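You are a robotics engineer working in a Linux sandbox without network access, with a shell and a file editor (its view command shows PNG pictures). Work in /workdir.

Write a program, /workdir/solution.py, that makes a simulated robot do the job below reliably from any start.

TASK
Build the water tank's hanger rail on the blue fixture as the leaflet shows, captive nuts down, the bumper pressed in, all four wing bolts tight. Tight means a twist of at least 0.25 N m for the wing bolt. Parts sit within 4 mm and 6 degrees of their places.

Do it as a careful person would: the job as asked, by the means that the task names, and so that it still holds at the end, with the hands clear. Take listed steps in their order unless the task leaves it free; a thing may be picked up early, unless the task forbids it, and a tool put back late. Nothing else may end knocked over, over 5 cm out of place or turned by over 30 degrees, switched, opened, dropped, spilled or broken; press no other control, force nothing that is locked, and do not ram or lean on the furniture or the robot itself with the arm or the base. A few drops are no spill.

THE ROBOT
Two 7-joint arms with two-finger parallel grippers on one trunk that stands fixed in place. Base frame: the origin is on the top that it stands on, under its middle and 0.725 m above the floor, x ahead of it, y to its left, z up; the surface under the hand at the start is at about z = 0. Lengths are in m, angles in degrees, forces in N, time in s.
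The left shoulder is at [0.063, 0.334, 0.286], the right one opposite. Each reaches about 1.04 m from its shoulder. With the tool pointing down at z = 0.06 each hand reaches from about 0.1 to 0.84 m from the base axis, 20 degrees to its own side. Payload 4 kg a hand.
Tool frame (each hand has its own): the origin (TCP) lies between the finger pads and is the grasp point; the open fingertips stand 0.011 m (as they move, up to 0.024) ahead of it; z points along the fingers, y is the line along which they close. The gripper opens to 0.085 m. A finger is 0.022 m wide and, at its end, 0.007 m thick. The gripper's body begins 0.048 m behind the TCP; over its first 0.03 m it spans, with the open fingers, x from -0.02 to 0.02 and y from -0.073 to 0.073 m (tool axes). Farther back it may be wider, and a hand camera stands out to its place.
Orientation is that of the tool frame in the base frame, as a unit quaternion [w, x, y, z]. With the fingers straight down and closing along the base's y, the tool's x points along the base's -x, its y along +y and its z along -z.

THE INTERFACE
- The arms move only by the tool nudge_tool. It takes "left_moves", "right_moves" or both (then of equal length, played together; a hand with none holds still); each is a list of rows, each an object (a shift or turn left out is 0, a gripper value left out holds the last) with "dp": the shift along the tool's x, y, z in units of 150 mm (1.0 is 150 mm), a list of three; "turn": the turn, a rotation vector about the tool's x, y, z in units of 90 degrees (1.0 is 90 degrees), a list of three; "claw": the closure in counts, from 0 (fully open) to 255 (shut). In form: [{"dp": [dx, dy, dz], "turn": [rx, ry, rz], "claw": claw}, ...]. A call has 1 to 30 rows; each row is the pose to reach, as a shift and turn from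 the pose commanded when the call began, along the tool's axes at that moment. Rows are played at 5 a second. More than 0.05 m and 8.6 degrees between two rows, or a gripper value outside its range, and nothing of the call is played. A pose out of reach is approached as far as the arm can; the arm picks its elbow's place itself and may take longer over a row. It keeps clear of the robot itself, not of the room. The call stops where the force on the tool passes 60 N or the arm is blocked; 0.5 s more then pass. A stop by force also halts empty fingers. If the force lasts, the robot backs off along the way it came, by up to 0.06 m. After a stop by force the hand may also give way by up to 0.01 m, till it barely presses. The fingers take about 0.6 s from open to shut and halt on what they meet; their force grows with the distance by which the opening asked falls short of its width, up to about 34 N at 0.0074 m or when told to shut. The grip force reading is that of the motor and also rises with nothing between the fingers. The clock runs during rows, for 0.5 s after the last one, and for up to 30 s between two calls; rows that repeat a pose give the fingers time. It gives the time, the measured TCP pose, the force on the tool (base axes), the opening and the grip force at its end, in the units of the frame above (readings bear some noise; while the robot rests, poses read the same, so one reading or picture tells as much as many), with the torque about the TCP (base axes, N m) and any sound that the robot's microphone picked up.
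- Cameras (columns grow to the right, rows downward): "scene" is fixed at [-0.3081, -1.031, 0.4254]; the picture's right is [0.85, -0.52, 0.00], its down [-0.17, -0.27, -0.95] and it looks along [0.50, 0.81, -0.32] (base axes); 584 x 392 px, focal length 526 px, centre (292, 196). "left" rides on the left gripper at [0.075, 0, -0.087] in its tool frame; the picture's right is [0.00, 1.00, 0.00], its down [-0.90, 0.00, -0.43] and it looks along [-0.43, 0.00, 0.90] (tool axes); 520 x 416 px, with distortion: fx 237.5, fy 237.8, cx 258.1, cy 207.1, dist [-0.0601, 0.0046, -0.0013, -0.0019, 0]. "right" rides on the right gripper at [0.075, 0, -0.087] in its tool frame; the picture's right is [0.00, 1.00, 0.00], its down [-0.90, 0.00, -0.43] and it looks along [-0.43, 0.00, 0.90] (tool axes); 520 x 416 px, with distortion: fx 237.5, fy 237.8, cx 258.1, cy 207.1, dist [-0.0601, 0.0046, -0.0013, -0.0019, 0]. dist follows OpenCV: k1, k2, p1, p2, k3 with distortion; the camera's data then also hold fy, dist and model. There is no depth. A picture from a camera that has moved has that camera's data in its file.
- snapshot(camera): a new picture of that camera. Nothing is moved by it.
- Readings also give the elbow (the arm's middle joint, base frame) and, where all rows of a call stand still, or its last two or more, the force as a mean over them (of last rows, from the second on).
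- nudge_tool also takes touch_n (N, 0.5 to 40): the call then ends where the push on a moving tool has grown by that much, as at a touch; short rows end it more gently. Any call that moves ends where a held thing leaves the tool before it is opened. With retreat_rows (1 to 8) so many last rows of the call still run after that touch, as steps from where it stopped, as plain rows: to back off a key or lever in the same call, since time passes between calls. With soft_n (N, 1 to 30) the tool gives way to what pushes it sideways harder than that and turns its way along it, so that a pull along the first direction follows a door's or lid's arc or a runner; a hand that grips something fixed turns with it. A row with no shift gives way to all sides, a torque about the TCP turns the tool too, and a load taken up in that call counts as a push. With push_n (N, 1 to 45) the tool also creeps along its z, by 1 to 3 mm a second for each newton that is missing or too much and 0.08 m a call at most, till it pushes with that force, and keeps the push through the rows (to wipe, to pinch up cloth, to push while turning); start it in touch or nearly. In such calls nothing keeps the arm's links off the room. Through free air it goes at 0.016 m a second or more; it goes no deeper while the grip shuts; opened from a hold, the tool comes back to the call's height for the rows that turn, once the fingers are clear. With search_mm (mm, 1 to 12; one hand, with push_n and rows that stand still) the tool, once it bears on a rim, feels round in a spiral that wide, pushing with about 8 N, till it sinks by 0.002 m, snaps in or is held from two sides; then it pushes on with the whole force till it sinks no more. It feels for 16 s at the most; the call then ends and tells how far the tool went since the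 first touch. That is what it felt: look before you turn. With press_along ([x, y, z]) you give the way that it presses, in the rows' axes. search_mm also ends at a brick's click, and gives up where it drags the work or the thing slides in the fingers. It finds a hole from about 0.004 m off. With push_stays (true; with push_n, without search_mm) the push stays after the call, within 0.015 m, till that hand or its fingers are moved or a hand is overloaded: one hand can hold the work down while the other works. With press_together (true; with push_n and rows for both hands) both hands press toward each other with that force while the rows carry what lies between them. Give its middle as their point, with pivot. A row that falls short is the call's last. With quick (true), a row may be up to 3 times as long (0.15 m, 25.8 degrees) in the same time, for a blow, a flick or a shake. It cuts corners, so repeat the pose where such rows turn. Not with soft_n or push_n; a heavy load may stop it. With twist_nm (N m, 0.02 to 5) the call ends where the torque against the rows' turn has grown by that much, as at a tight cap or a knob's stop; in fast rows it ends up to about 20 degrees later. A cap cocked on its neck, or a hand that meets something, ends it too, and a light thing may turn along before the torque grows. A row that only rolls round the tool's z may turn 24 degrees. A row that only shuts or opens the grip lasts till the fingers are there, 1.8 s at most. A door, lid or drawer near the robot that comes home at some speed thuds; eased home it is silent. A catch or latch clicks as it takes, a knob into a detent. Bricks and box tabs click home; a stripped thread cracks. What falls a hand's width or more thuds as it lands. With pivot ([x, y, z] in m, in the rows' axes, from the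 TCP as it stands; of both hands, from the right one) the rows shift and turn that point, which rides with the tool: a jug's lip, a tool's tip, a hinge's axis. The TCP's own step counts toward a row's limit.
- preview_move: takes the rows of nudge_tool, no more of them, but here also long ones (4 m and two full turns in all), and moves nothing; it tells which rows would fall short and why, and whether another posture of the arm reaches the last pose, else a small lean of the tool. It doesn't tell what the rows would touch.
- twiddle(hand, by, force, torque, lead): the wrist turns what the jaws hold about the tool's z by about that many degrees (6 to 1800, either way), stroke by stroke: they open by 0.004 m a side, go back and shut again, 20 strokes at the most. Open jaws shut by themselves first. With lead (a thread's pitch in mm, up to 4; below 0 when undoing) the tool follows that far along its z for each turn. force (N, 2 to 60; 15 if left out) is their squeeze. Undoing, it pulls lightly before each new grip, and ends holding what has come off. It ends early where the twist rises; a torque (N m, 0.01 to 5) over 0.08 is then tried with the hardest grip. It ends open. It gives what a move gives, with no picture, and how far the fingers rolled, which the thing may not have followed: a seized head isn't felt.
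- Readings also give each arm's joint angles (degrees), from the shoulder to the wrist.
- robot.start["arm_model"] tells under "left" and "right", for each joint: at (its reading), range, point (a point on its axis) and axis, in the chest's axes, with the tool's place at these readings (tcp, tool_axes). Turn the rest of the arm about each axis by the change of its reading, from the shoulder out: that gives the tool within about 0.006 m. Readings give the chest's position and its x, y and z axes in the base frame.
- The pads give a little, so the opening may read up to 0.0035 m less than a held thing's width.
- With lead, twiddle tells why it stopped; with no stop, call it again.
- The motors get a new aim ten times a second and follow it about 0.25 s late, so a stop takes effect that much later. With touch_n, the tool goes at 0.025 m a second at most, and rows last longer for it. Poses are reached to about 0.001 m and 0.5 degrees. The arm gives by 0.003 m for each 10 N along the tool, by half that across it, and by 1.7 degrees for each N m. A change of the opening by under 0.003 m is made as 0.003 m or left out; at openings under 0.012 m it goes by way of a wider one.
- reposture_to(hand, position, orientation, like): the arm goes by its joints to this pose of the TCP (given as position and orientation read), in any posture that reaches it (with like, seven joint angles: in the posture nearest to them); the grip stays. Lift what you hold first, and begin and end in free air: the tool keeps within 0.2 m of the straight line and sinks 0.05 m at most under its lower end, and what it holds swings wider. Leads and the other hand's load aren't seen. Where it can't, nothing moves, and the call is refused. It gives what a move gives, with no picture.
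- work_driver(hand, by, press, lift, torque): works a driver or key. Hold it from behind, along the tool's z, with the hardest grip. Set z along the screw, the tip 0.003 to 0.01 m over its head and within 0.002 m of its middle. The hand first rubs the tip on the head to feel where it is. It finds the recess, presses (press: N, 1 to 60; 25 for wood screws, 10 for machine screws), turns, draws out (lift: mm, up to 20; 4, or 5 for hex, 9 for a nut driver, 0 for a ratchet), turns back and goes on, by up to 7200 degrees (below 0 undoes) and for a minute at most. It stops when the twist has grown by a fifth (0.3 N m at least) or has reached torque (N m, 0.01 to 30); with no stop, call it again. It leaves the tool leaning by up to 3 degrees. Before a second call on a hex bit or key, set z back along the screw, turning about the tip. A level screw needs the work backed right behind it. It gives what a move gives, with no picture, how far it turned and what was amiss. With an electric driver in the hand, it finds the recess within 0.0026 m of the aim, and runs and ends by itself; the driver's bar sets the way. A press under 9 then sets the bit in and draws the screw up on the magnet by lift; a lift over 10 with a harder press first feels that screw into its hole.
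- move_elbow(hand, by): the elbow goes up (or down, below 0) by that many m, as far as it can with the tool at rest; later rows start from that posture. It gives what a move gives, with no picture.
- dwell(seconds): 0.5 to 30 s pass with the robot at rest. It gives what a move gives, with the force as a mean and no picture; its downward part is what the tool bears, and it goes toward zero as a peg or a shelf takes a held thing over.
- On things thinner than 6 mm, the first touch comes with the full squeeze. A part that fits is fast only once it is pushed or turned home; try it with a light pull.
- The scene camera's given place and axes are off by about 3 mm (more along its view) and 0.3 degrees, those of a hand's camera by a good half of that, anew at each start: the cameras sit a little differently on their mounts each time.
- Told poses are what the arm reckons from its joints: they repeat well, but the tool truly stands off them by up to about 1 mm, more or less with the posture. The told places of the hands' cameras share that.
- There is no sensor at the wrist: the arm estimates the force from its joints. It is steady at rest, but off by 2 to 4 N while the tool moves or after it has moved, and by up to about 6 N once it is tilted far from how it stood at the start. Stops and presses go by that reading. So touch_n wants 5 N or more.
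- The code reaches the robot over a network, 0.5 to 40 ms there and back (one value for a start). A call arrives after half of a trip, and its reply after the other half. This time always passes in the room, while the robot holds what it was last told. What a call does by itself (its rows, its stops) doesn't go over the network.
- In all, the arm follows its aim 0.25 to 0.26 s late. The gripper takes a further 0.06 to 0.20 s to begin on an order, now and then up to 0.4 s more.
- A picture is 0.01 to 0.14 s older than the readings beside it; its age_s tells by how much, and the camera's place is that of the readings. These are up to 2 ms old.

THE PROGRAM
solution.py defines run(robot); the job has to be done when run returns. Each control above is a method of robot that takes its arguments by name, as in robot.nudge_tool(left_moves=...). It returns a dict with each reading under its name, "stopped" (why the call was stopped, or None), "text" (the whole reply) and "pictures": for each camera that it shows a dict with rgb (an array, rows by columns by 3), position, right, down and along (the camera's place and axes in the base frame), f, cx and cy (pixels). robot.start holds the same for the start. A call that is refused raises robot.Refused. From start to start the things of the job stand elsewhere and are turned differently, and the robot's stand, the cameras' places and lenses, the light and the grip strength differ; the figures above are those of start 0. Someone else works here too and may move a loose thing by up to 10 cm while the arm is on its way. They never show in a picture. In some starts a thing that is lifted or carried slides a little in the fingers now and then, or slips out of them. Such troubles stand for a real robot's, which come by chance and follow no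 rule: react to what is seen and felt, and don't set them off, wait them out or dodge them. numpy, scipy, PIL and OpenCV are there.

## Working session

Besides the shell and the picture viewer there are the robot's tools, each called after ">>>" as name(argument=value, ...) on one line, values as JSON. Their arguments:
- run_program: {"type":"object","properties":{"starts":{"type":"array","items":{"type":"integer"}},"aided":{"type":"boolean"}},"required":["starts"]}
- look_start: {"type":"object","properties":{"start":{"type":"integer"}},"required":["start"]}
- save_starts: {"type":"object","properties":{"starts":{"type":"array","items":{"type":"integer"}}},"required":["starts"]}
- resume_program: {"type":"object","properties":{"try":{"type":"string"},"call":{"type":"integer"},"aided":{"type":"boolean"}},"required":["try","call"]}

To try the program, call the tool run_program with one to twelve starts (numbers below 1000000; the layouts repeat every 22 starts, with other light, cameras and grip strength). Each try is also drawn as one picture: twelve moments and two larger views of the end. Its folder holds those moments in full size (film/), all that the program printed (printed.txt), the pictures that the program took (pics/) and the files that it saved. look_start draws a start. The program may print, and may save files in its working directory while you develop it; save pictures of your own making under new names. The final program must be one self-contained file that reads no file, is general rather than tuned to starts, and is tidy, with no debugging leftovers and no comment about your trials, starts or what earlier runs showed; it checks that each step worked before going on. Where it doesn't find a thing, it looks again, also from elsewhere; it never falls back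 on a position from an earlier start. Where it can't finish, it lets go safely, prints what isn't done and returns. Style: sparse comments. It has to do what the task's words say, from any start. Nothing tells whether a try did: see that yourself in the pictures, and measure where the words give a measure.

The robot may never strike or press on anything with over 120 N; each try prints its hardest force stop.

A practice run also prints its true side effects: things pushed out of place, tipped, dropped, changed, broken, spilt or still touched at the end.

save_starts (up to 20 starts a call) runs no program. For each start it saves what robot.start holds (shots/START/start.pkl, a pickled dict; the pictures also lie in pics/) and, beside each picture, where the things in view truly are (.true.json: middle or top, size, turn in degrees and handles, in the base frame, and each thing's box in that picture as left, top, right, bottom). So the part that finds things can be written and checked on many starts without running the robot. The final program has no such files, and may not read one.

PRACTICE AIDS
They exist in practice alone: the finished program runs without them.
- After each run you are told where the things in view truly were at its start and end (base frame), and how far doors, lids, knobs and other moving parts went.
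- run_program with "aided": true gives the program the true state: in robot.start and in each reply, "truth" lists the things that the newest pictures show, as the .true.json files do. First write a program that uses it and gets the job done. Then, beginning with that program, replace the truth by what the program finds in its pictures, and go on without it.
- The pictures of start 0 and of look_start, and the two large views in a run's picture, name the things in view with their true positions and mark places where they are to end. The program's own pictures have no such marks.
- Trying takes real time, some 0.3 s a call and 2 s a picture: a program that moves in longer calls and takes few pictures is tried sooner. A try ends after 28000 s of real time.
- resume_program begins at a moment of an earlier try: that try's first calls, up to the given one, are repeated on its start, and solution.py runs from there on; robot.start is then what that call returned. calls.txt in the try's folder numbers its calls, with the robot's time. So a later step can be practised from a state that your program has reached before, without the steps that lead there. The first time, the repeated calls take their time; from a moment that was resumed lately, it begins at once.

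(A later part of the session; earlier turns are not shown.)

>>> run_program(starts=[236,237,238,239,240,241,242,243,244,245,246,247])

```text
start 236: the program ran to its end; ended at 1786 s after 930 calls; force stops 0; side effects: none; picture: runs/074_start236/film.png
truly, at the start (base frame, m): welded anchor plate middle [0.143, 0.601, 0.021], turned -104.0 degrees; welded anchor plate middle [0.122, 0.513, 0.021], turned -104.0 degrees; welded anchor plate middle [0.221, 0.582, 0.021], turned -104.0 degrees; welded anchor plate middle [0.2, 0.494, 0.021], turned -104.0 degrees; channel rail middle [0.319, 0.191, 0.009], turned -91.0 degrees; rubber pad middle [0.323, 0.503, 0.004], turned -78.0 degrees; strap bracket middle [0.309, -0.098, 0.017], turned -95.0 degrees; rubber pad middle [0.4, 0.542, 0.004], turned -95.0 degrees; strap bracket middle [0.409, -0.117, 0.017], turned -103.0 degrees; flanged bush middle [0.122, -0.059, 0.03], turned -75.0 degrees; flanged bush middle [0.137, -0.111, 0.03], turned -75.0 degrees; flanged bush middle [0.151, -0.163, 0.03], turned -75.0 degrees; flanged bush middle [0.165, -0.215, 0.03], turned -75.0 degrees; wing bolt middle [0.182, -0.042, 0.036], turned -75.0 degrees; wing bolt middle [0.197, -0.094, 0.036], turned -75.0 degrees; wing bolt middle [0.211, -0.146, 0.036], turned -75.0 degrees
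truly, at the end (base frame, m): channel rail middle [0.21, 0.216, 0.04], turned -90.0 degrees; rubber pad middle [0.21, 0.305, 0.053], turned -90.0 degrees; strap bracket middle [0.21, 0.125, 0.074], turned -90.0 degrees; rubber pad middle [0.21, 0.125, 0.053], turned -89.0 degrees; strap bracket middle [0.211, 0.305, 0.074], turned 90.0 degrees; flanged bush middle [0.211, 0.351, 0.06], turned -139.0 degrees; flanged bush middle [0.21, 0.261, 0.06], turned -134.0 degrees; flanged bush middle [0.21, 0.17, 0.06], turned -73.0 degrees; flanged bush middle [0.209, 0.079, 0.066], turned -149.0 degrees; wing bolt middle [0.21, 0.26, 0.064], turned -149.0 degrees; wing bolt middle [0.21, 0.17, 0.064], turned -64.0 degrees; wing bolt middle [0.211, 0.351, 0.073], turned 77.0 degrees; wing bolt middle [0.21, 0.08, 0.07], turned 141.0 degrees; rubber bumper middle [0.21, 0.216, 0.054], turned -123.0 degrees; parts board middle [0.172, 0.547, 0.012], turned -104.0 degrees; parts board middle [0.307, -0.245, 0.008], turned -113.0 degrees
Trying again: a plate slipped from the fingers
Trying again: a wing bolt binds before it is down
Trying again: a wing bolt binds before it is down
Trying again: a wing bolt binds before it is down
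Trying again: a wing bolt binds before it is down
Trying again: a wing bolt binds before it is down
Trying again: a wing bolt binds before it is down
Stopped: too many tries with a wing bolt
Not done: 2 x wing bolt not tight

start 237: the program ran to its end; ended at 1781 s after 918 calls; force stops 0; side effects: none; picture: runs/074_start237/film.png
truly, at the start (base frame, m): welded anchor plate middle [0.103, 0.196, 0.021], turned -72.0 degrees; welded anchor plate middle [0.131, 0.111, 0.021], turned -72.0 degrees; welded anchor plate middle [0.179, 0.221, 0.021], turned -72.0 degrees; welded anchor plate middle [0.207, 0.135, 0.021], turned -72.0 degrees; channel rail middle [0.325, -0.193, 0.009], turned -91.0 degrees; rubber pad middle [0.32, 0.118, 0.004], turned -78.0 degrees; strap bracket middle [0.324, -0.499, 0.017], turned -102.0 degrees; rubber pad middle [0.404, 0.156, 0.004], turned -92.0 degrees; strap bracket middle [0.446, -0.487, 0.017], turned -88.0 degrees; flanged bush middle [0.1, -0.454, 0.03], turned -64.0 degrees; flanged bush middle [0.124, -0.502, 0.03], turned -64.0 degrees; flanged bush middle [0.147, -0.551, 0.03], turned -64.0 degrees; flanged bush middle [0.17, -0.6, 0.03], turned -64.0 degrees; wing bolt middle [0.156, -0.427, 0.036], turned -64.0 degrees; wing bolt middle [0.179, -0.476, 0.036], turned -64.0 degrees; wing bolt middle [0.203, -0.524, 0.036], turned -64.0 degrees
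truly, at the end (base frame, m): channel rail middle [0.21, -0.185, 0.04], turned -90.0 degrees; rubber pad middle [0.21, -0.096, 0.053], turned -89.0 degrees; strap bracket middle [0.21, -0.275, 0.074], turned -90.0 degrees; rubber pad middle [0.21, -0.275, 0.053], turned -89.0 degrees; strap bracket middle [0.21, -0.095, 0.074], turned -90.0 degrees; flanged bush middle [0.21, -0.319, 0.06], turned -16.0 degrees; flanged bush middle [0.21, -0.23, 0.06], turned 20.0 degrees; flanged bush middle [0.21, -0.14, 0.06], turned -15.0 degrees; flanged bush middle [0.209, -0.051, 0.06], turned -160.0 degrees; wing bolt middle [0.209, -0.23, 0.064], turned -66.0 degrees; wing bolt middle [0.21, -0.319, 0.064], turned -22.0 degrees; wing bolt middle [0.21, -0.14, 0.064], turned -37.0 degrees; wing bolt middle [0.21, -0.05, 0.064], turned 107.0 degrees; rubber bumper middle [0.21, -0.185, 0.054], turned 95.0 degrees; parts board middle [0.162, -0.514, 0.015], turned -64.0 degrees; parts board middle [0.305, -0.657, 0.008], turned -85.0 degrees
Trying again: a plate slipped from the fingers
The hanger rail is built; its wing bolts took 0.51, 0.78, 0.73, 0.76 N m.

start 238: the program ran to its end; ended at 1930 s after 950 calls; force stops 0; side effects: none; picture: runs/074_start238/film.png
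truly, at the start (base frame, m): welded anchor plate middle [0.093, 0.563, 0.021], turned -113.0 degrees; welded anchor plate middle [0.058, 0.48, 0.021], turned -113.0 degrees; welded anchor plate middle [0.167, 0.531, 0.021], turned -113.0 degrees; welded anchor plate middle [0.132, 0.448, 0.021], turned -113.0 degrees; channel rail middle [0.345, 0.221, 0.009], turned -93.0 degrees; rubber pad middle [0.331, 0.56, 0.004], turned -104.0 degrees; strap bracket middle [0.313, -0.086, 0.017], turned -128.0 degrees; rubber pad middle [0.412, 0.545, 0.004], turned -82.0 degrees; strap bracket middle [0.407, -0.08, 0.017], turned -88.0 degrees; flanged bush middle [0.152, -0.058, 0.03], turned -99.0 degrees; flanged bush middle [0.144, -0.111, 0.03], turned -99.0 degrees; flanged bush middle [0.135, -0.164, 0.03], turned -99.0 degrees; flanged bush middle [0.127, -0.218, 0.03], turned -99.0 degrees; wing bolt middle [0.213, -0.067, 0.036], turned -99.0 degrees; wing bolt middle [0.205, -0.12, 0.036], turned -99.0 degrees; wing bolt middle [0.197, -0.174, 0.036], turned -99.0 degrees
truly, at the end (base frame, m): channel rail middle [0.21, 0.214, 0.04], turned -90.0 degrees; strap bracket middle [0.211, 0.304, 0.074], turned 90.0 degrees; rubber pad middle [0.209, 0.124, 0.053], turned -90.0 degrees; strap bracket middle [0.209, 0.124, 0.074], turned -90.0 degrees; flanged bush middle [0.209, 0.079, 0.06], turned -106.0 degrees; flanged bush middle [0.209, 0.17, 0.06], turned -132.0 degrees; wing bolt middle [0.21, 0.35, 0.064], turned 128.0 degrees; wing bolt middle [0.209, 0.08, 0.064], turned -153.0 degrees; wing bolt middle [0.21, 0.17, 0.064], turned 177.0 degrees; rubber bumper middle [0.21, 0.214, 0.054], turned 7.0 degrees; parts board middle [0.113, 0.505, 0.012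], turned -113.0 degrees; parts board middle [0.44, -0.218, 0.008], turned -104.0 degrees; carton of hose clips middle [0.565, -0.205, 0.055], turned -85.0 degrees
Trying again: a plate slipped from the fingers
Trying again: the fingers missed a pad
The hanger rail is built; its wing bolts took 0.62, 0.73, 0.58, 0.65 N m.

start 239: the program ran to its end; ended at 1906 s after 990 calls; force stops 0; side effects: none; picture: runs/074_start239/film.png
truly, at the start (base frame, m): welded anchor plate middle [0.12, 0.148, 0.021], turned -70.0 degrees; welded anchor plate middle [0.151, 0.063, 0.021], turned -70.0 degrees; welded anchor plate middle [0.195, 0.175, 0.021], turned -70.0 degrees; welded anchor plate middle [0.226, 0.091, 0.021], turned -70.0 degrees; channel rail middle [0.328, -0.198, 0.009], turned -89.0 degrees; rubber pad middle [0.333, 0.094, 0.004], turned -87.0 degrees; strap bracket middle [0.274, -0.46, 0.017], turned -73.0 degrees; rubber pad middle [0.416, 0.126, 0.004], turned -97.0 degrees; strap bracket middle [0.356, -0.496, 0.017], turned -85.0 degrees; flanged bush middle [0.1, -0.458, 0.03], turned -78.0 degrees; flanged bush middle [0.111, -0.511, 0.03], turned -78.0 degrees; flanged bush middle [0.123, -0.564, 0.03], turned -78.0 degrees; flanged bush middle [0.134, -0.616, 0.03], turned -78.0 degrees; wing bolt middle [0.16, -0.445, 0.036], turned -78.0 degrees; wing bolt middle [0.172, -0.498, 0.036], turned -78.0 degrees; wing bolt middle [0.183, -0.551, 0.036], turned -78.0 degrees
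truly, at the end (base frame, m): channel rail middle [0.21, -0.184, 0.04], turned -90.0 degrees; rubber pad middle [0.21, -0.095, 0.053], turned -90.0 degrees; strap bracket middle [0.21, -0.274, 0.074], turned -90.0 degrees; rubber pad middle [0.21, -0.275, 0.053], turned -90.0 degrees; strap bracket middle [0.21, -0.095, 0.074], turned 90.0 degrees; flanged bush middle [0.21, -0.32, 0.06], turned -30.0 degrees; flanged bush middle [0.21, -0.229, 0.06], turned -45.0 degrees; flanged bush middle [0.21, -0.14, 0.06], turned 2.0 degrees; flanged bush middle [0.21, -0.051, 0.06], turned -28.0 degrees; wing bolt middle [0.21, -0.32, 0.064], turned -42.0 degrees; wing bolt middle [0.21, -0.229, 0.064], turned 7.0 degrees; wing bolt middle [0.209, -0.14, 0.064], turned -52.0 degrees; wing bolt middle [0.21, -0.05, 0.064], turned -100.0 degrees; rubber bumper middle [0.21, -0.184, 0.054], turned -22.0 degrees; parts board middle [0.146, -0.531, 0.015], turned -78.0 degrees; carton of tank straps middle [0.565, 0.225, 0.05], turned -92.0 degrees
Trying again: a bush does not lie right
The hanger rail is built; its wing bolts took 0.55, 0.56, 0.70, 0.59 N m.

start 240: the program ran to its end; ended at 1873 s after 958 calls; force stops 0; side effects: none; picture: runs/074_start240/film.png
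truly, at the start (base frame, m): welded anchor plate middle [0.129, 0.139, 0.021], turned -70.0 degrees; welded anchor plate middle [0.16, 0.055, 0.021], turned -70.0 degrees; welded anchor plate middle [0.204, 0.167, 0.021], turned -70.0 degrees; welded anchor plate middle [0.235, 0.083, 0.021], turned -70.0 degrees; channel rail middle [0.343, -0.14, 0.009], turned -87.0 degrees; rubber pad middle [0.33, 0.118, 0.004], turned -94.0 degrees; strap bracket middle [0.296, -0.493, 0.017], turned -93.0 degrees; rubber pad middle [0.419, 0.156, 0.004], turned -89.0 degrees; strap bracket middle [0.432, -0.508, 0.017], turned -85.0 degrees; flanged bush middle [0.166, -0.434, 0.03], turned -94.0 degrees; flanged bush middle [0.162, -0.488, 0.03], turned -94.0 degrees; flanged bush middle [0.158, -0.542, 0.03], turned -94.0 degrees; flanged bush middle [0.154, -0.596, 0.03], turned -94.0 degrees; wing bolt middle [0.228, -0.439, 0.036], turned -94.0 degrees; wing bolt middle [0.224, -0.493, 0.036], turned -94.0 degrees; wing bolt middle [0.22, -0.547, 0.036], turned -94.0 degrees
truly, at the end (base frame, m): channel rail middle [0.211, -0.185, 0.04], turned -90.0 degrees; rubber pad middle [0.211, -0.096, 0.053], turned -89.0 degrees; strap bracket middle [0.21, -0.275, 0.074], turned -89.0 degrees; rubber pad middle [0.21, -0.275, 0.053], turned -89.0 degrees; strap bracket middle [0.211, -0.094, 0.074], turned -89.0 degrees; flanged bush middle [0.21, -0.32, 0.06], turned -61.0 degrees; flanged bush middle [0.21, -0.229, 0.06], turned -76.0 degrees; flanged bush middle [0.211, -0.14, 0.06], turned -45.0 degrees; wing bolt middle [0.21, -0.32, 0.064], turned -150.0 degrees; wing bolt middle [0.21, -0.229, 0.064], turned 12.0 degrees; wing bolt middle [0.21, -0.14, 0.064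], turned -38.0 degrees; wing bolt middle [0.211, -0.05, 0.064], turned 94.0 degrees; rubber bumper middle [0.211, -0.185, 0.054], turned 78.0 degrees; parts board middle [0.19, -0.518, 0.015], turned -94.0 degrees; parts board middle [0.244, -0.669, 0.008], turned -117.0 degrees; carton of tank straps middle [0.565, 0.225, 0.05], turned -92.0 degrees
Trying again: a pad slipped from the fingers
The hanger rail is built; its wing bolts took 0.73, 0.51, 0.64, 0.77 N m.

start 241: the program ran to its end; ended at 1774 s after 896 calls; force stops 0; side effects: none; picture: runs/074_start241/film.png
truly, at the start (base frame, m): welded anchor plate middle [0.071, 0.577, 0.021], turned -83.0 degrees; welded anchor plate middle [0.082, 0.488, 0.021], turned -83.0 degrees; welded anchor plate middle [0.15, 0.587, 0.021], turned -83.0 degrees; channel rail middle [0.352, 0.249, 0.009], turned -97.0 degrees; rubber pad middle [0.294, 0.549, 0.004], turned -73.0 degrees; strap bracket middle [0.316, -0.097, 0.017], turned -85.0 degrees; rubber pad middle [0.4, 0.52, 0.004], turned -103.0 degrees; strap bracket middle [0.391, -0.09, 0.017], turned -79.0 degrees; flanged bush middle [0.135, -0.076, 0.03], turned -88.0 degrees; flanged bush middle [0.137, -0.129, 0.03], turned -88.0 degrees; flanged bush middle [0.139, -0.183, 0.03], turned -88.0 degrees; flanged bush middle [0.141, -0.237, 0.03], turned -88.0 degrees; wing bolt middle [0.197, -0.073, 0.036], turned -88.0 degrees; wing bolt middle [0.199, -0.127, 0.036], turned -88.0 degrees; wing bolt middle [0.201, -0.181, 0.036], turned -88.0 degrees; wing bolt middle [0.203, -0.235, 0.036], turned -88.0 degrees
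truly, at the end (base frame, m): channel rail middle [0.21, 0.216, 0.04], turned -90.0 degrees; rubber pad middle [0.21, 0.306, 0.053], turned 89.0 degrees; strap bracket middle [0.21, 0.126, 0.074], turned -90.0 degrees; rubber pad middle [0.21, 0.125, 0.053], turned -89.0 degrees; strap bracket middle [0.21, 0.306, 0.074], turned -91.0 degrees; flanged bush middle [0.21, 0.26, 0.06], turned -123.0 degrees; flanged bush middle [0.211, 0.35, 0.06], turned -171.0 degrees; flanged bush middle [0.21, 0.08, 0.06], turned -104.0 degrees; flanged bush middle [0.209, 0.17, 0.06], turned -132.0 degrees; wing bolt middle [0.211, 0.26, 0.064], turned -113.0 degrees; wing bolt middle [0.21, 0.35, 0.064], turned 123.0 degrees; wing bolt middle [0.21, 0.169, 0.064], turned -69.0 degrees; wing bolt middle [0.21, 0.079, 0.064], turned -42.0 degrees; rubber bumper middle [0.21, 0.216, 0.054], turned -75.0 degrees; parts board middle [0.116, 0.538, 0.012], turned -83.0 degrees; parts board middle [0.352, -0.235, 0.008], turned -75.0 degrees
The hanger rail is built; its wing bolts took 0.52, 0.72, 0.63, 0.62 N m.

start 242: the program ran to its end; ended at 2140 s after 1086 calls; force stops 0; side effects: none; picture: runs/074_start242/film.png
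truly, at the start (base frame, m): welded anchor plate middle [0.106, 0.203, 0.021], turned -99.0 degrees; welded anchor plate middle [0.092, 0.114, 0.021], turned -99.0 degrees; welded anchor plate middle [0.185, 0.191, 0.021], turned -99.0 degrees; channel rail middle [0.355, -0.212, 0.009], turned -86.0 degrees; rubber pad middle [0.347, 0.109, 0.004], turned -91.0 degrees; strap bracket middle [0.285, -0.484, 0.017], turned -83.0 degrees; rubber pad middle [0.407, 0.115, 0.004], turned -91.0 degrees; strap bracket middle [0.423, -0.523, 0.017], turned -71.0 degrees; flanged bush middle [0.128, -0.421, 0.03], turned -114.0 degrees; flanged bush middle [0.105, -0.47, 0.03], turned -114.0 degrees; flanged bush middle [0.083, -0.519, 0.03], turned -114.0 degrees; flanged bush middle [0.061, -0.568, 0.03], turned -114.0 degrees; wing bolt middle [0.184, -0.446, 0.036], turned -114.0 degrees; wing bolt middle [0.162, -0.495, 0.036], turned -114.0 degrees; wing bolt middle [0.139, -0.545, 0.036], turned -114.0 degrees; wing bolt middle [0.117, -0.594, 0.036], turned -114.0 degrees
truly, at the end (base frame, m): channel rail middle [0.21, -0.185, 0.04], turned -90.0 degrees; rubber pad middle [0.21, -0.095, 0.053], turned -91.0 degrees; strap bracket middle [0.21, -0.275, 0.074], turned -90.0 degrees; rubber pad middle [0.21, -0.275, 0.053], turned -90.0 degrees; strap bracket middle [0.21, -0.095, 0.074], turned 89.0 degrees; flanged bush middle [0.21, -0.32, 0.06], turned -76.0 degrees; flanged bush middle [0.21, -0.141, 0.06], turned -58.0 degrees; flanged bush middle [0.21, -0.23, 0.06], turned -72.0 degrees; wing bolt middle [0.211, -0.32, 0.064], turned -172.0 degrees; wing bolt middle [0.211, -0.23, 0.064], turned -63.0 degrees; wing bolt middle [0.21, -0.14, 0.064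], turned -57.0 degrees; wing bolt middle [0.209, -0.05, 0.064], turned 96.0 degrees; rubber bumper middle [0.21, -0.185, 0.054], turned 105.0 degrees; parts board middle [0.121, -0.507, 0.015], turned -114.0 degrees; parts board middle [0.268, -0.616, 0.008], turned -72.0 degrees; carton of tank straps middle [0.565, 0.225, 0.05], turned -92.0 degrees
Trying again: a rail slipped from the fingers
Trying again: a bracket slipped from the fingers
Trying again: a wing bolt has been raised
The hanger rail is built; its wing bolts took 0.89, 0.55, 0.58, 0.71 N m.

start 243: the program ran to its end; ended at 1917 s after 964 calls; force stops 0; side effects: none; picture: runs/074_start243/film.png
truly, at the start (base frame, m): welded anchor plate middle [0.157, 0.634, 0.021], turned -116.0 degrees; welded anchor plate middle [0.118, 0.553, 0.021], turned -116.0 degrees; welded anchor plate middle [0.229, 0.598, 0.021], turned -116.0 degrees; welded anchor plate middle [0.189, 0.518, 0.021], turned -116.0 degrees; channel rail middle [0.355, 0.246, 0.009], turned -88.0 degrees; rubber pad middle [0.321, 0.529, 0.004], turned -102.0 degrees; strap bracket middle [0.328, -0.036, 0.017], turned -97.0 degrees; rubber pad middle [0.42, 0.565, 0.004], turned -85.0 degrees; strap bracket middle [0.427, -0.111, 0.017], turned -108.0 degrees; flanged bush middle [0.178, -0.042, 0.03], turned -108.0 degrees; flanged bush middle [0.161, -0.094, 0.03], turned -108.0 degrees; flanged bush middle [0.144, -0.145, 0.03], turned -108.0 degrees; flanged bush middle [0.127, -0.196, 0.03], turned -108.0 degrees; wing bolt middle [0.236, -0.062, 0.036], turned -108.0 degrees; wing bolt middle [0.22, -0.113, 0.036], turned -108.0 degrees; wing bolt middle [0.203, -0.164, 0.036], turned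 -108.0 degrees
truly, at the end (base frame, m): channel rail middle [0.21, 0.215, 0.04], turned -90.0 degrees; rubber pad middle [0.21, 0.125, 0.053], turned 90.0 degrees; strap bracket middle [0.21, 0.125, 0.074], turned -90.0 degrees; rubber pad middle [0.21, 0.305, 0.053], turned 91.0 degrees; strap bracket middle [0.21, 0.305, 0.074], turned 91.0 degrees; flanged bush middle [0.21, 0.081, 0.06], turned -106.0 degrees; flanged bush middle [0.21, 0.17, 0.06], turned -135.0 degrees; wing bolt middle [0.21, 0.26, 0.064], turned -164.0 degrees; wing bolt middle [0.21, 0.08, 0.064], turned -139.0 degrees; wing bolt middle [0.209, 0.35, 0.064], turned 128.0 degrees; wing bolt middle [0.209, 0.17, 0.064], turned 170.0 degrees; rubber bumper middle [0.21, 0.215, 0.054], turned -64.0 degrees; parts board middle [0.173, 0.576, 0.012], turned -116.0 degrees; parts board middle [0.341, -0.184, 0.008], turned -124.0 degrees; carton of hose clips middle [0.565, -0.205, 0.055], turned -85.0 degrees
Trying again: a bush does not lie right
The hanger rail is built; its wing bolts took 0.92, 0.76, 0.57, 0.78 N m.

start 244: the program ran to its end; ended at 1771 s after 885 calls; force stops 0; side effects: none; picture: runs/074_start244/film.png
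truly, at the start (base frame, m): welded anchor plate middle [0.058, 0.509, 0.021], turned -119.0 degrees; welded anchor plate middle [0.172, 0.549, 0.021], turned -119.0 degrees; channel rail middle [0.311, 0.176, 0.009], turned -87.0 degrees; rubber pad middle [0.302, 0.437, 0.004], turned -67.0 degrees; strap bracket middle [0.298, -0.088, 0.017], turned -93.0 degrees; rubber pad middle [0.409, 0.392, 0.004], turned -89.0 degrees; strap bracket middle [0.394, -0.066, 0.017], turned -89.0 degrees; flanged bush middle [0.159, -0.066, 0.03], turned -92.0 degrees; flanged bush middle [0.157, -0.12, 0.03], turned -92.0 degrees; flanged bush middle [0.156, -0.174, 0.03], turned -92.0 degrees; flanged bush middle [0.154, -0.227, 0.03], turned -92.0 degrees; wing bolt middle [0.221, -0.067, 0.036], turned -92.0 degrees; wing bolt middle [0.219, -0.121, 0.036], turned -92.0 degrees; wing bolt middle [0.218, -0.175, 0.036], turned -92.0 degrees; wing bolt middle [0.216, -0.229, 0.036], turned -92.0 degrees; rubber bumper middle [0.391, -0.206, 0.021], turned -75.0 degrees
truly, at the end (base frame, m): channel rail middle [0.21, 0.215, 0.04], turned -90.0 degrees; rubber pad middle [0.209, 0.125, 0.053], turned -90.0 degrees; strap bracket middle [0.211, 0.305, 0.074], turned 90.0 degrees; rubber pad middle [0.211, 0.305, 0.053], turned -90.0 degrees; strap bracket middle [0.21, 0.126, 0.074], turned -90.0 degrees; flanged bush middle [0.21, 0.26, 0.06], turned -136.0 degrees; flanged bush middle [0.21, 0.08, 0.06], turned -107.0 degrees; flanged bush middle [0.21, 0.17, 0.06], turned -108.0 degrees; wing bolt middle [0.21, 0.259, 0.064], turned -144.0 degrees; wing bolt middle [0.21, 0.17, 0.064], turned -84.0 degrees; wing bolt middle [0.211, 0.35, 0.064], turned 120.0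 degrees; wing bolt middle [0.209, 0.08, 0.064], turned -161.0 degrees; rubber bumper middle [0.21, 0.215, 0.054], turned -76.0 degrees; parts board middle [0.115, 0.529, 0.012], turned -119.0 degrees; parts board middle [0.391, -0.206, 0.008], turned -75.0 degrees; carton of hose clips middle [0.565, -0.205, 0.055], turned -85.0 degrees
The hanger rail is built; its wing bolts took 0.77, 0.69, 0.60, 0.54 N m.

start 245: the program ran to its end; ended at 2094 s after 656 calls; force stops 0; side effects: none; picture: runs/074_start245/film.png
truly, at the start (base frame, m): welded anchor plate middle [0.112, 0.197, 0.021], turned -88.0 degrees; welded anchor plate middle [0.115, 0.107, 0.021], turned -88.0 degrees; welded anchor plate middle [0.192, 0.199, 0.021], turned -88.0 degrees; welded anchor plate middle [0.195, 0.109, 0.021], turned -88.0 degrees; channel rail middle [0.336, -0.203, 0.009], turned -93.0 degrees; rubber pad middle [0.32, 0.104, 0.004], turned -100.0 degrees; strap bracket middle [0.302, -0.463, 0.017], turned -66.0 degrees; rubber pad middle [0.43, 0.139, 0.004], turned -108.0 degrees; strap bracket middle [0.421, -0.477, 0.017], turned -85.0 degrees; flanged bush middle [0.113, -0.436, 0.03], turned -106.0 degrees; flanged bush middle [0.099, -0.488, 0.03], turned -106.0 degrees; flanged bush middle [0.084, -0.54, 0.03], turned -106.0 degrees; flanged bush middle [0.07, -0.592, 0.03], turned -106.0 degrees; wing bolt middle [0.173, -0.453, 0.036], turned -106.0 degrees; wing bolt middle [0.159, -0.505, 0.036], turned -106.0 degrees; wing bolt middle [0.144, -0.557, 0.036], turned -106.0 degrees
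truly, at the end (base frame, m): welded anchor plate middle [0.209, -0.23, 0.037], turned 90.0 degrees; channel rail middle [0.211, -0.185, 0.04], turned -90.0 degrees; rubber pad middle [0.261, -0.231, 0.012], turned -92.0 degrees; strap bracket middle [0.302, -0.463, 0.017], turned -66.0 degrees; rubber pad middle [0.21, -0.095, 0.053], turned -90.0 degrees; strap bracket middle [0.421, -0.477, 0.017], turned -85.0 degrees; flanged bush middle [0.113, -0.436, 0.03], turned -106.0 degrees; flanged bush middle [0.099, -0.488, 0.03], turned -106.0 degrees; flanged bush middle [0.084, -0.54, 0.03], turned -106.0 degrees; flanged bush middle [0.07, -0.592, 0.03], turned -106.0 degrees; wing bolt middle [0.173, -0.453, 0.036], turned -106.0 degrees; wing bolt middle [0.159, -0.505, 0.036], turned -106.0 degrees; wing bolt middle [0.144, -0.557, 0.036], turned -106.0 degrees; wing bolt middle [0.13, -0.609, 0.036], turned -106.0 degrees; rubber bumper middle [0.211, -0.185, 0.054], turned 83.0 degrees; parts board middle [0.121, -0.522, 0.015], turned -106.0 degrees
Trying again: a pad slipped from the fingers
Stopped: too many tries with a pad
Not done: 1 x pad not in place; 2 x bracket not in place; 4 x bush not in place; 4 x wing bolt not in place; 4 x wing bolt not tight; 1 x rail not down on the fixture

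start 246: the program ran to its end; ended at 1719 s after 892 calls; force stops 0; side effects: none; picture: runs/074_start246/film.png
truly, at the start (base frame, m): welded anchor plate middle [0.222, 0.572, 0.021], turned -99.0 degrees; welded anchor plate middle [0.208, 0.483, 0.021], turned -99.0 degrees; channel rail middle [0.307, 0.249, 0.009], turned -86.0 degrees; rubber pad middle [0.319, 0.528, 0.004], turned -76.0 degrees; strap bracket middle [0.331, -0.067, 0.017], turned -73.0 degrees; rubber pad middle [0.416, 0.525, 0.004], turned -116.0 degrees; strap bracket middle [0.421, -0.109, 0.017], turned -82.0 degrees; flanged bush middle [0.175, -0.054, 0.03], turned -101.0 degrees; flanged bush middle [0.165, -0.107, 0.03], turned -101.0 degrees; flanged bush middle [0.155, -0.16, 0.03], turned -101.0 degrees; flanged bush middle [0.145, -0.213, 0.03], turned -101.0 degrees; wing bolt middle [0.236, -0.066, 0.036], turned -101.0 degrees; wing bolt middle [0.226, -0.119, 0.036], turned -101.0 degrees; wing bolt middle [0.216, -0.172, 0.036], turned -101.0 degrees; wing bolt middle [0.206, -0.225, 0.036], turned -101.0 degrees; rubber bumper middle [0.335, -0.188, 0.021], turned -102.0 degrees
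truly, at the end (base frame, m): channel rail middle [0.21, 0.215, 0.04], turned -90.0 degrees; rubber pad middle [0.21, 0.305, 0.053], turned 90.0 degrees; strap bracket middle [0.209, 0.125, 0.074], turned -90.0 degrees; rubber pad middle [0.21, 0.125, 0.053], turned -90.0 degrees; strap bracket middle [0.21, 0.305, 0.074], turned -90.0 degrees; flanged bush middle [0.21, 0.261, 0.06], turned -167.0 degrees; flanged bush middle [0.21, 0.35, 0.06], turned 132.0 degrees; flanged bush middle [0.21, 0.08, 0.06], turned -88.0 degrees; flanged bush middle [0.209, 0.17, 0.06], turned -140.0 degrees; wing bolt middle [0.21, 0.26, 0.064], turned -157.0 degrees; wing bolt middle [0.21, 0.17, 0.064], turned -66.0 degrees; wing bolt middle [0.211, 0.35, 0.064], turned 122.0 degrees; wing bolt middle [0.21, 0.08, 0.064], turned -57.0 degrees; rubber bumper middle [0.21, 0.215, 0.054], turned -101.0 degrees; parts board middle [0.176, 0.533, 0.012], turned -99.0 degrees; parts board middle [0.336, -0.188, 0.008], turned -102.0 degrees
The hanger rail is built; its wing bolts took 0.63, 0.91, 0.54, 0.56 N m.

start 247: the program ran to its end; ended at 1825 s after 956 calls; force stops 0; side effects: none; picture: runs/074_start247/film.png
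truly, at the start (base frame, m): welded anchor plate middle [0.14, 0.171, 0.021], turned -85.0 degrees; welded anchor plate middle [0.147, 0.081, 0.021], turned -85.0 degrees; welded anchor plate middle [0.219, 0.177, 0.021], turned -85.0 degrees; welded anchor plate middle [0.226, 0.087, 0.021], turned -85.0 degrees; channel rail middle [0.314, -0.168, 0.009], turned -85.0 degrees; rubber pad middle [0.328, 0.1, 0.004], turned -92.0 degrees; strap bracket middle [0.338, -0.482, 0.017], turned -92.0 degrees; rubber pad middle [0.44, 0.152, 0.004], turned -88.0 degrees; strap bracket middle [0.417, -0.499, 0.017], turned -109.0 degrees; flanged bush middle [0.172, -0.596, 0.03], turned -78.0 degrees; wing bolt middle [0.2, -0.425, 0.036], turned -78.0 degrees; wing bolt middle [0.211, -0.478, 0.036], turned -78.0 degrees; wing bolt middle [0.222, -0.531, 0.036], turned -78.0 degrees; wing bolt middle [0.233, -0.583, 0.036], turned -78.0 degrees; rubber bumper middle [0.306, -0.627, 0.021], turned -113.0 degrees; leaflet middle [0.514, -0.185, 0.133], turned -90.0 degrees
truly, at the end (base frame, m): channel rail middle [0.21, -0.184, 0.04], turned -90.0 degrees; rubber pad middle [0.21, -0.095, 0.053], turned -90.0 degrees; strap bracket middle [0.21, -0.274, 0.074], turned -90.0 degrees; rubber pad middle [0.209, -0.275, 0.053], turned -90.0 degrees; strap bracket middle [0.21, -0.095, 0.074], turned -90.0 degrees; flanged bush middle [0.21, -0.32, 0.06], turned -33.0 degrees; flanged bush middle [0.21, -0.229, 0.06], turned -46.0 degrees; flanged bush middle [0.21, -0.14, 0.06], turned -30.0 degrees; wing bolt middle [0.209, -0.32, 0.064], turned -137.0 degrees; wing bolt middle [0.21, -0.23, 0.064], turned -5.0 degrees; wing bolt middle [0.21, -0.14, 0.064],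 turned -33.0 degrees; wing bolt middle [0.211, -0.05, 0.064], turned -116.0 degrees; rubber bumper middle [0.21, -0.184, 0.054], turned 36.0 degrees; parts board middle [0.185, -0.51, 0.015], turned -78.0 degrees; parts board middle [0.306, -0.627, 0.008], turned -113.0 degrees; carton of tank straps middle [0.565, 0.225, 0.05], turned -92.0 degrees
Trying again: a bush does not lie right
The hanger rail is built; its wing bolts took 0.65, 0.63, 0.91, 0.56 N m.
```

```bash
cd /workdir && cp solution.py /tmp/final_v5.py && rm -rf /tmp/v5src && cp -r dev /tmp/v5src && cat dev/endv.py && python3 dev/endv.py 074 ; ls runs/074_start236 runs/074_start236/film; ls runs/074_start245/pics | wc -l
```

```text
import sys, glob
from PIL import Image, ImageDraw
runs = sorted(d for p in sys.argv[1:] for d in glob.glob(f'/workdir/runs/{p}*'))
tiles = []
for d in runs:
    pics = sorted(glob.glob(d + '/pics/*.png'))
    row = Image.new('RGB', (1280, 300))
    film = sorted(glob.glob(d + '/film/*'))
    im = Image.open(d + '/film.png').convert('RGB')
    big = Image.open([f for f in film if f.endswith('png') or f.endswith('jpg')][-1]).convert('RGB')
    W, H = big.size
    row.paste(big.crop((int(W * .25), int(H * .3), int(W * .85), int(H * .7))).resize((560, 280)), (0, 10))
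    for k, p in enumerate(pics[-2:]):
        row.paste(Image.open(p).convert('RGB').resize((360, 288)), (560 + 360 * k, 6))
    ImageDraw.Draw(row).text((4, 12), d[-12:], fill='yellow')
    tiles.append(row)
out = Image.new('RGB', (1280, 300 * len(tiles)))
for k, t in enumerate(tiles): out.paste(t, (0, 300 * k))
out.save('/tmp/a.png')
runs/074_start236:
calls.txt
film
film.png
pics
printed.txt
solution.py

runs/074_start236/film:
00_0s.png
01_84s.png
02_133s.png
03_231s.png
04_338s.png
05_463s.png
06_585s.png
07_810s.png
08_1112s.png
09_1373s.png
10_1607s.png
11_1786s.png
284
```

View /tmp/a.png

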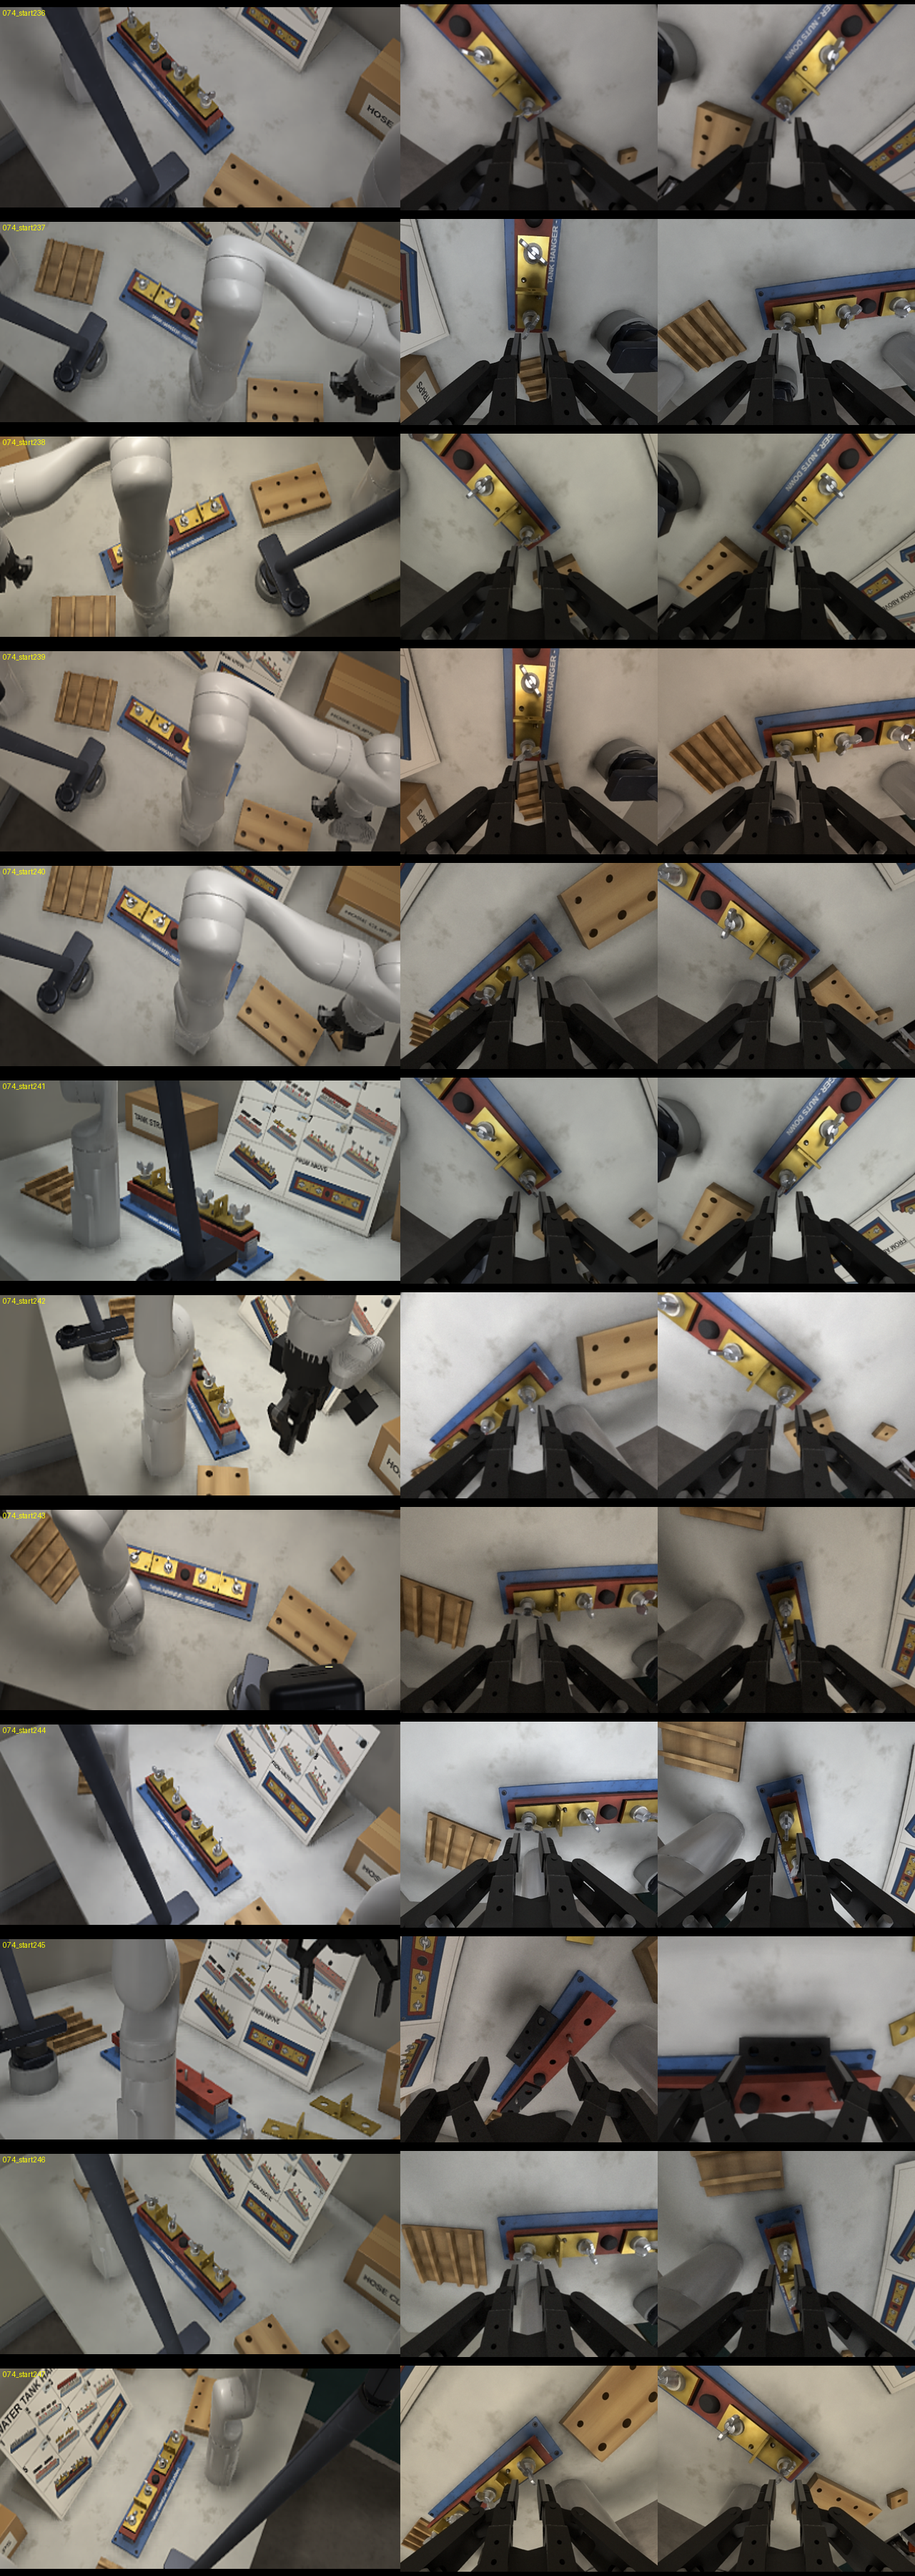

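View /workdir/runs/074_start245/film.png

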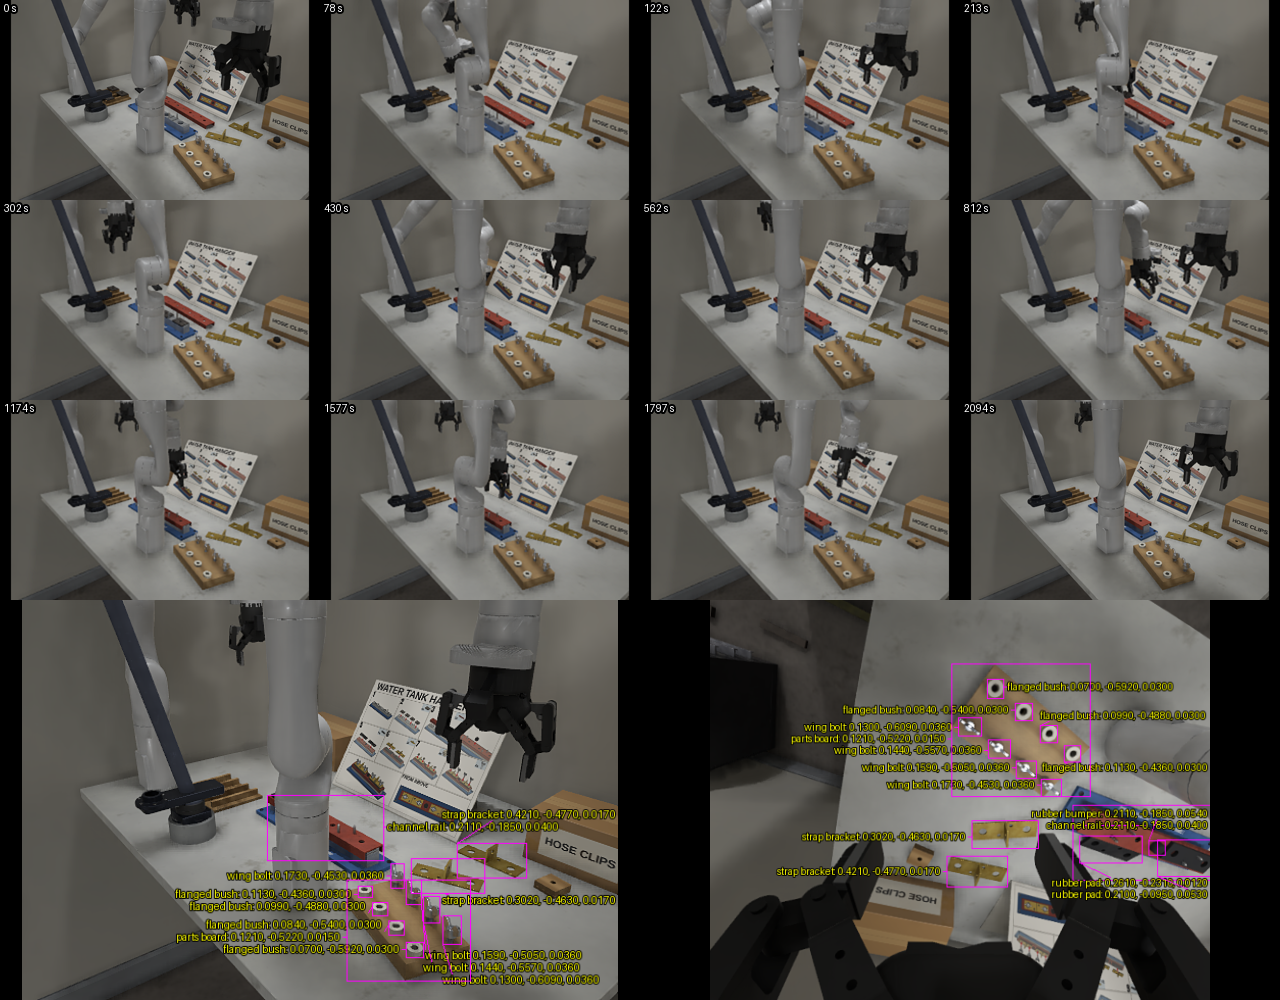

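```bash
cd /workdir && sed -n 330,372p dev/job.py; head -3 runs/074_start245/calls.txt | cut -c1-400; sed -n 270,345p runs/074_start245/calls.txt | cut -c1-230
```

```text
def in_the_way(cell, thing):
    """Whether a loose part on the stack hides a pad, or lies on a pad or bracket that has to be moved."""
    loose = [t for t in cell.things if t.kind in STEP_OF and not t.seated and over_stack(cell.fixture, t.middle)]
    strips = [t for t in loose if t.kind in (PAD, BRACKET) and aside(t.T, thing.T) < 0.08]
    return thing in loose and thing.kind in (BRACKET, BUSH, BOLT) and bool(strips)


def set_aside(cell, thing):
    cell.reviewed.clear()
    if not move_some(cell, STEP_OF[thing.kind], [thing], cell.spare_places(thing)):
        thing.lost = True


def move_one(cell, step):
    """Make one move toward filling a step's seats; parts that have strayed come first."""
    cell.reviewed.discard(step.kind)
    goals = open_seats(cell, step)
    loose = [thing for thing in cell.of(step.kind) if not thing.seated]
    choices = [([thing], [T]) for thing in loose for T in goals if aside(thing.T, T) < 0.01]
    choices += [([thing], goals) for thing in loose if thing.strayed] + [(loose, goals)]
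    if any(move_some(cell, step, *choice) for choice in choices):
        return
    for thing in loose:
        draw = plan_draw(cell, thing, goals)
        if draw:
            note('draw', thing.kind.name, thing.T, draw.arm.name, draw.tool, np.round(draw.shift, 3))
            return draw_clear(cell, draw)
    doubted = [thing for thing in loose if len(thing.misses) < 2]
    if not doubted:
        raise Stuck(f'there is no way to handle a {step.kind.name}')
    doubted[0].lost = True
    doubted[0].misses.append(doubted[0].middle)


def inspect(cell, things):
    """Look over seated parts again from several sides; one that isn't seen in its seat is taken for lost."""
    views = cell.views_round(np.mean([thing.T[:3, 3] for thing in things], 0), 0.24)
    for thing in things:
        if not lies_right(cell, thing, views) and not lies_right(cell, thing, cell.views_round(thing.T[:3, 3], 0.18)):
            thing.seated, thing.finished, thing.lost = False, False, True


1 2.6 s reposture_to
2 3.6 s dwell
3 3.6 s snapshot
270 670.4 s snapshot
271 678.9 s reposture_to
272 683.1 s nudge_tool
273 686.5 s reposture_to
274 687.8 s nudge_tool
275 687.8 s snapshot
276 688.7 s nudge_tool
277 690.6 s nudge_tool
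278 694.1 s nudge_tool
279 696.0 s nudge_tool
280 697.0 s nudge_tool
281 700.3 s reposture_to
282 701.0 s nudge_tool
283 713.5 s reposture_to
284 714.5 s dwell
285 714.5 s snapshot
286 721.2 s reposture_to
287 722.2 s dwell
288 722.2 s snapshot
289 727.3 s reposture_to
290 728.3 s dwell
291 728.3 s snapshot
292 759.0 s nudge_tool
293 770.8 s reposture_to
294 771.8 s dwell
295 771.8 s snapshot
296 779.4 s reposture_to
297 780.4 s dwell
298 780.4 s snapshot
299 785.5 s reposture_to
300 786.5 s dwell
301 786.6 s snapshot
302 795.0 s reposture_to
303 798.3 s nudge_tool
304 801.7 s reposture_to
305 803.0 s nudge_tool
306 803.0 s snapshot
307 804.0 s nudge_tool
308 805.9 s nudge_tool
309 809.4 s nudge_tool
310 811.2 s nudge_tool
311 812.2 s nudge_tool
312 815.5 s reposture_to
313 816.2 s nudge_tool
314 828.7 s reposture_to
315 829.7 s dwell
316 829.7 s snapshot
317 836.4 s reposture_to
318 837.4 s dwell
319 837.4 s snapshot
320 842.5 s reposture_to
321 843.5 s dwell
322 843.5 s snapshot
323 874.2 s nudge_tool
324 885.7 s reposture_to
325 886.8 s dwell
326 886.8 s snapshot
327 894.2 s reposture_to
328 895.2 s dwell
329 895.2 s snapshot
330 900.4 s reposture_to
331 901.4 s dwell
332 901.4 s snapshot
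333 909.9 s reposture_to
334 914.1 s nudge_tool
335 917.7 s reposture_to
336 919.0 s nudge_tool
337 919.0 s snapshot
338 919.9 s nudge_tool
339 921.8 s nudge_tool
340 925.3 s nudge_tool
341 927.2 s nudge_tool
342 928.1 s nudge_tool
343 931.5 s reposture_to
344 932.2 s nudge_tool
345 944.7 s reposture_to
```

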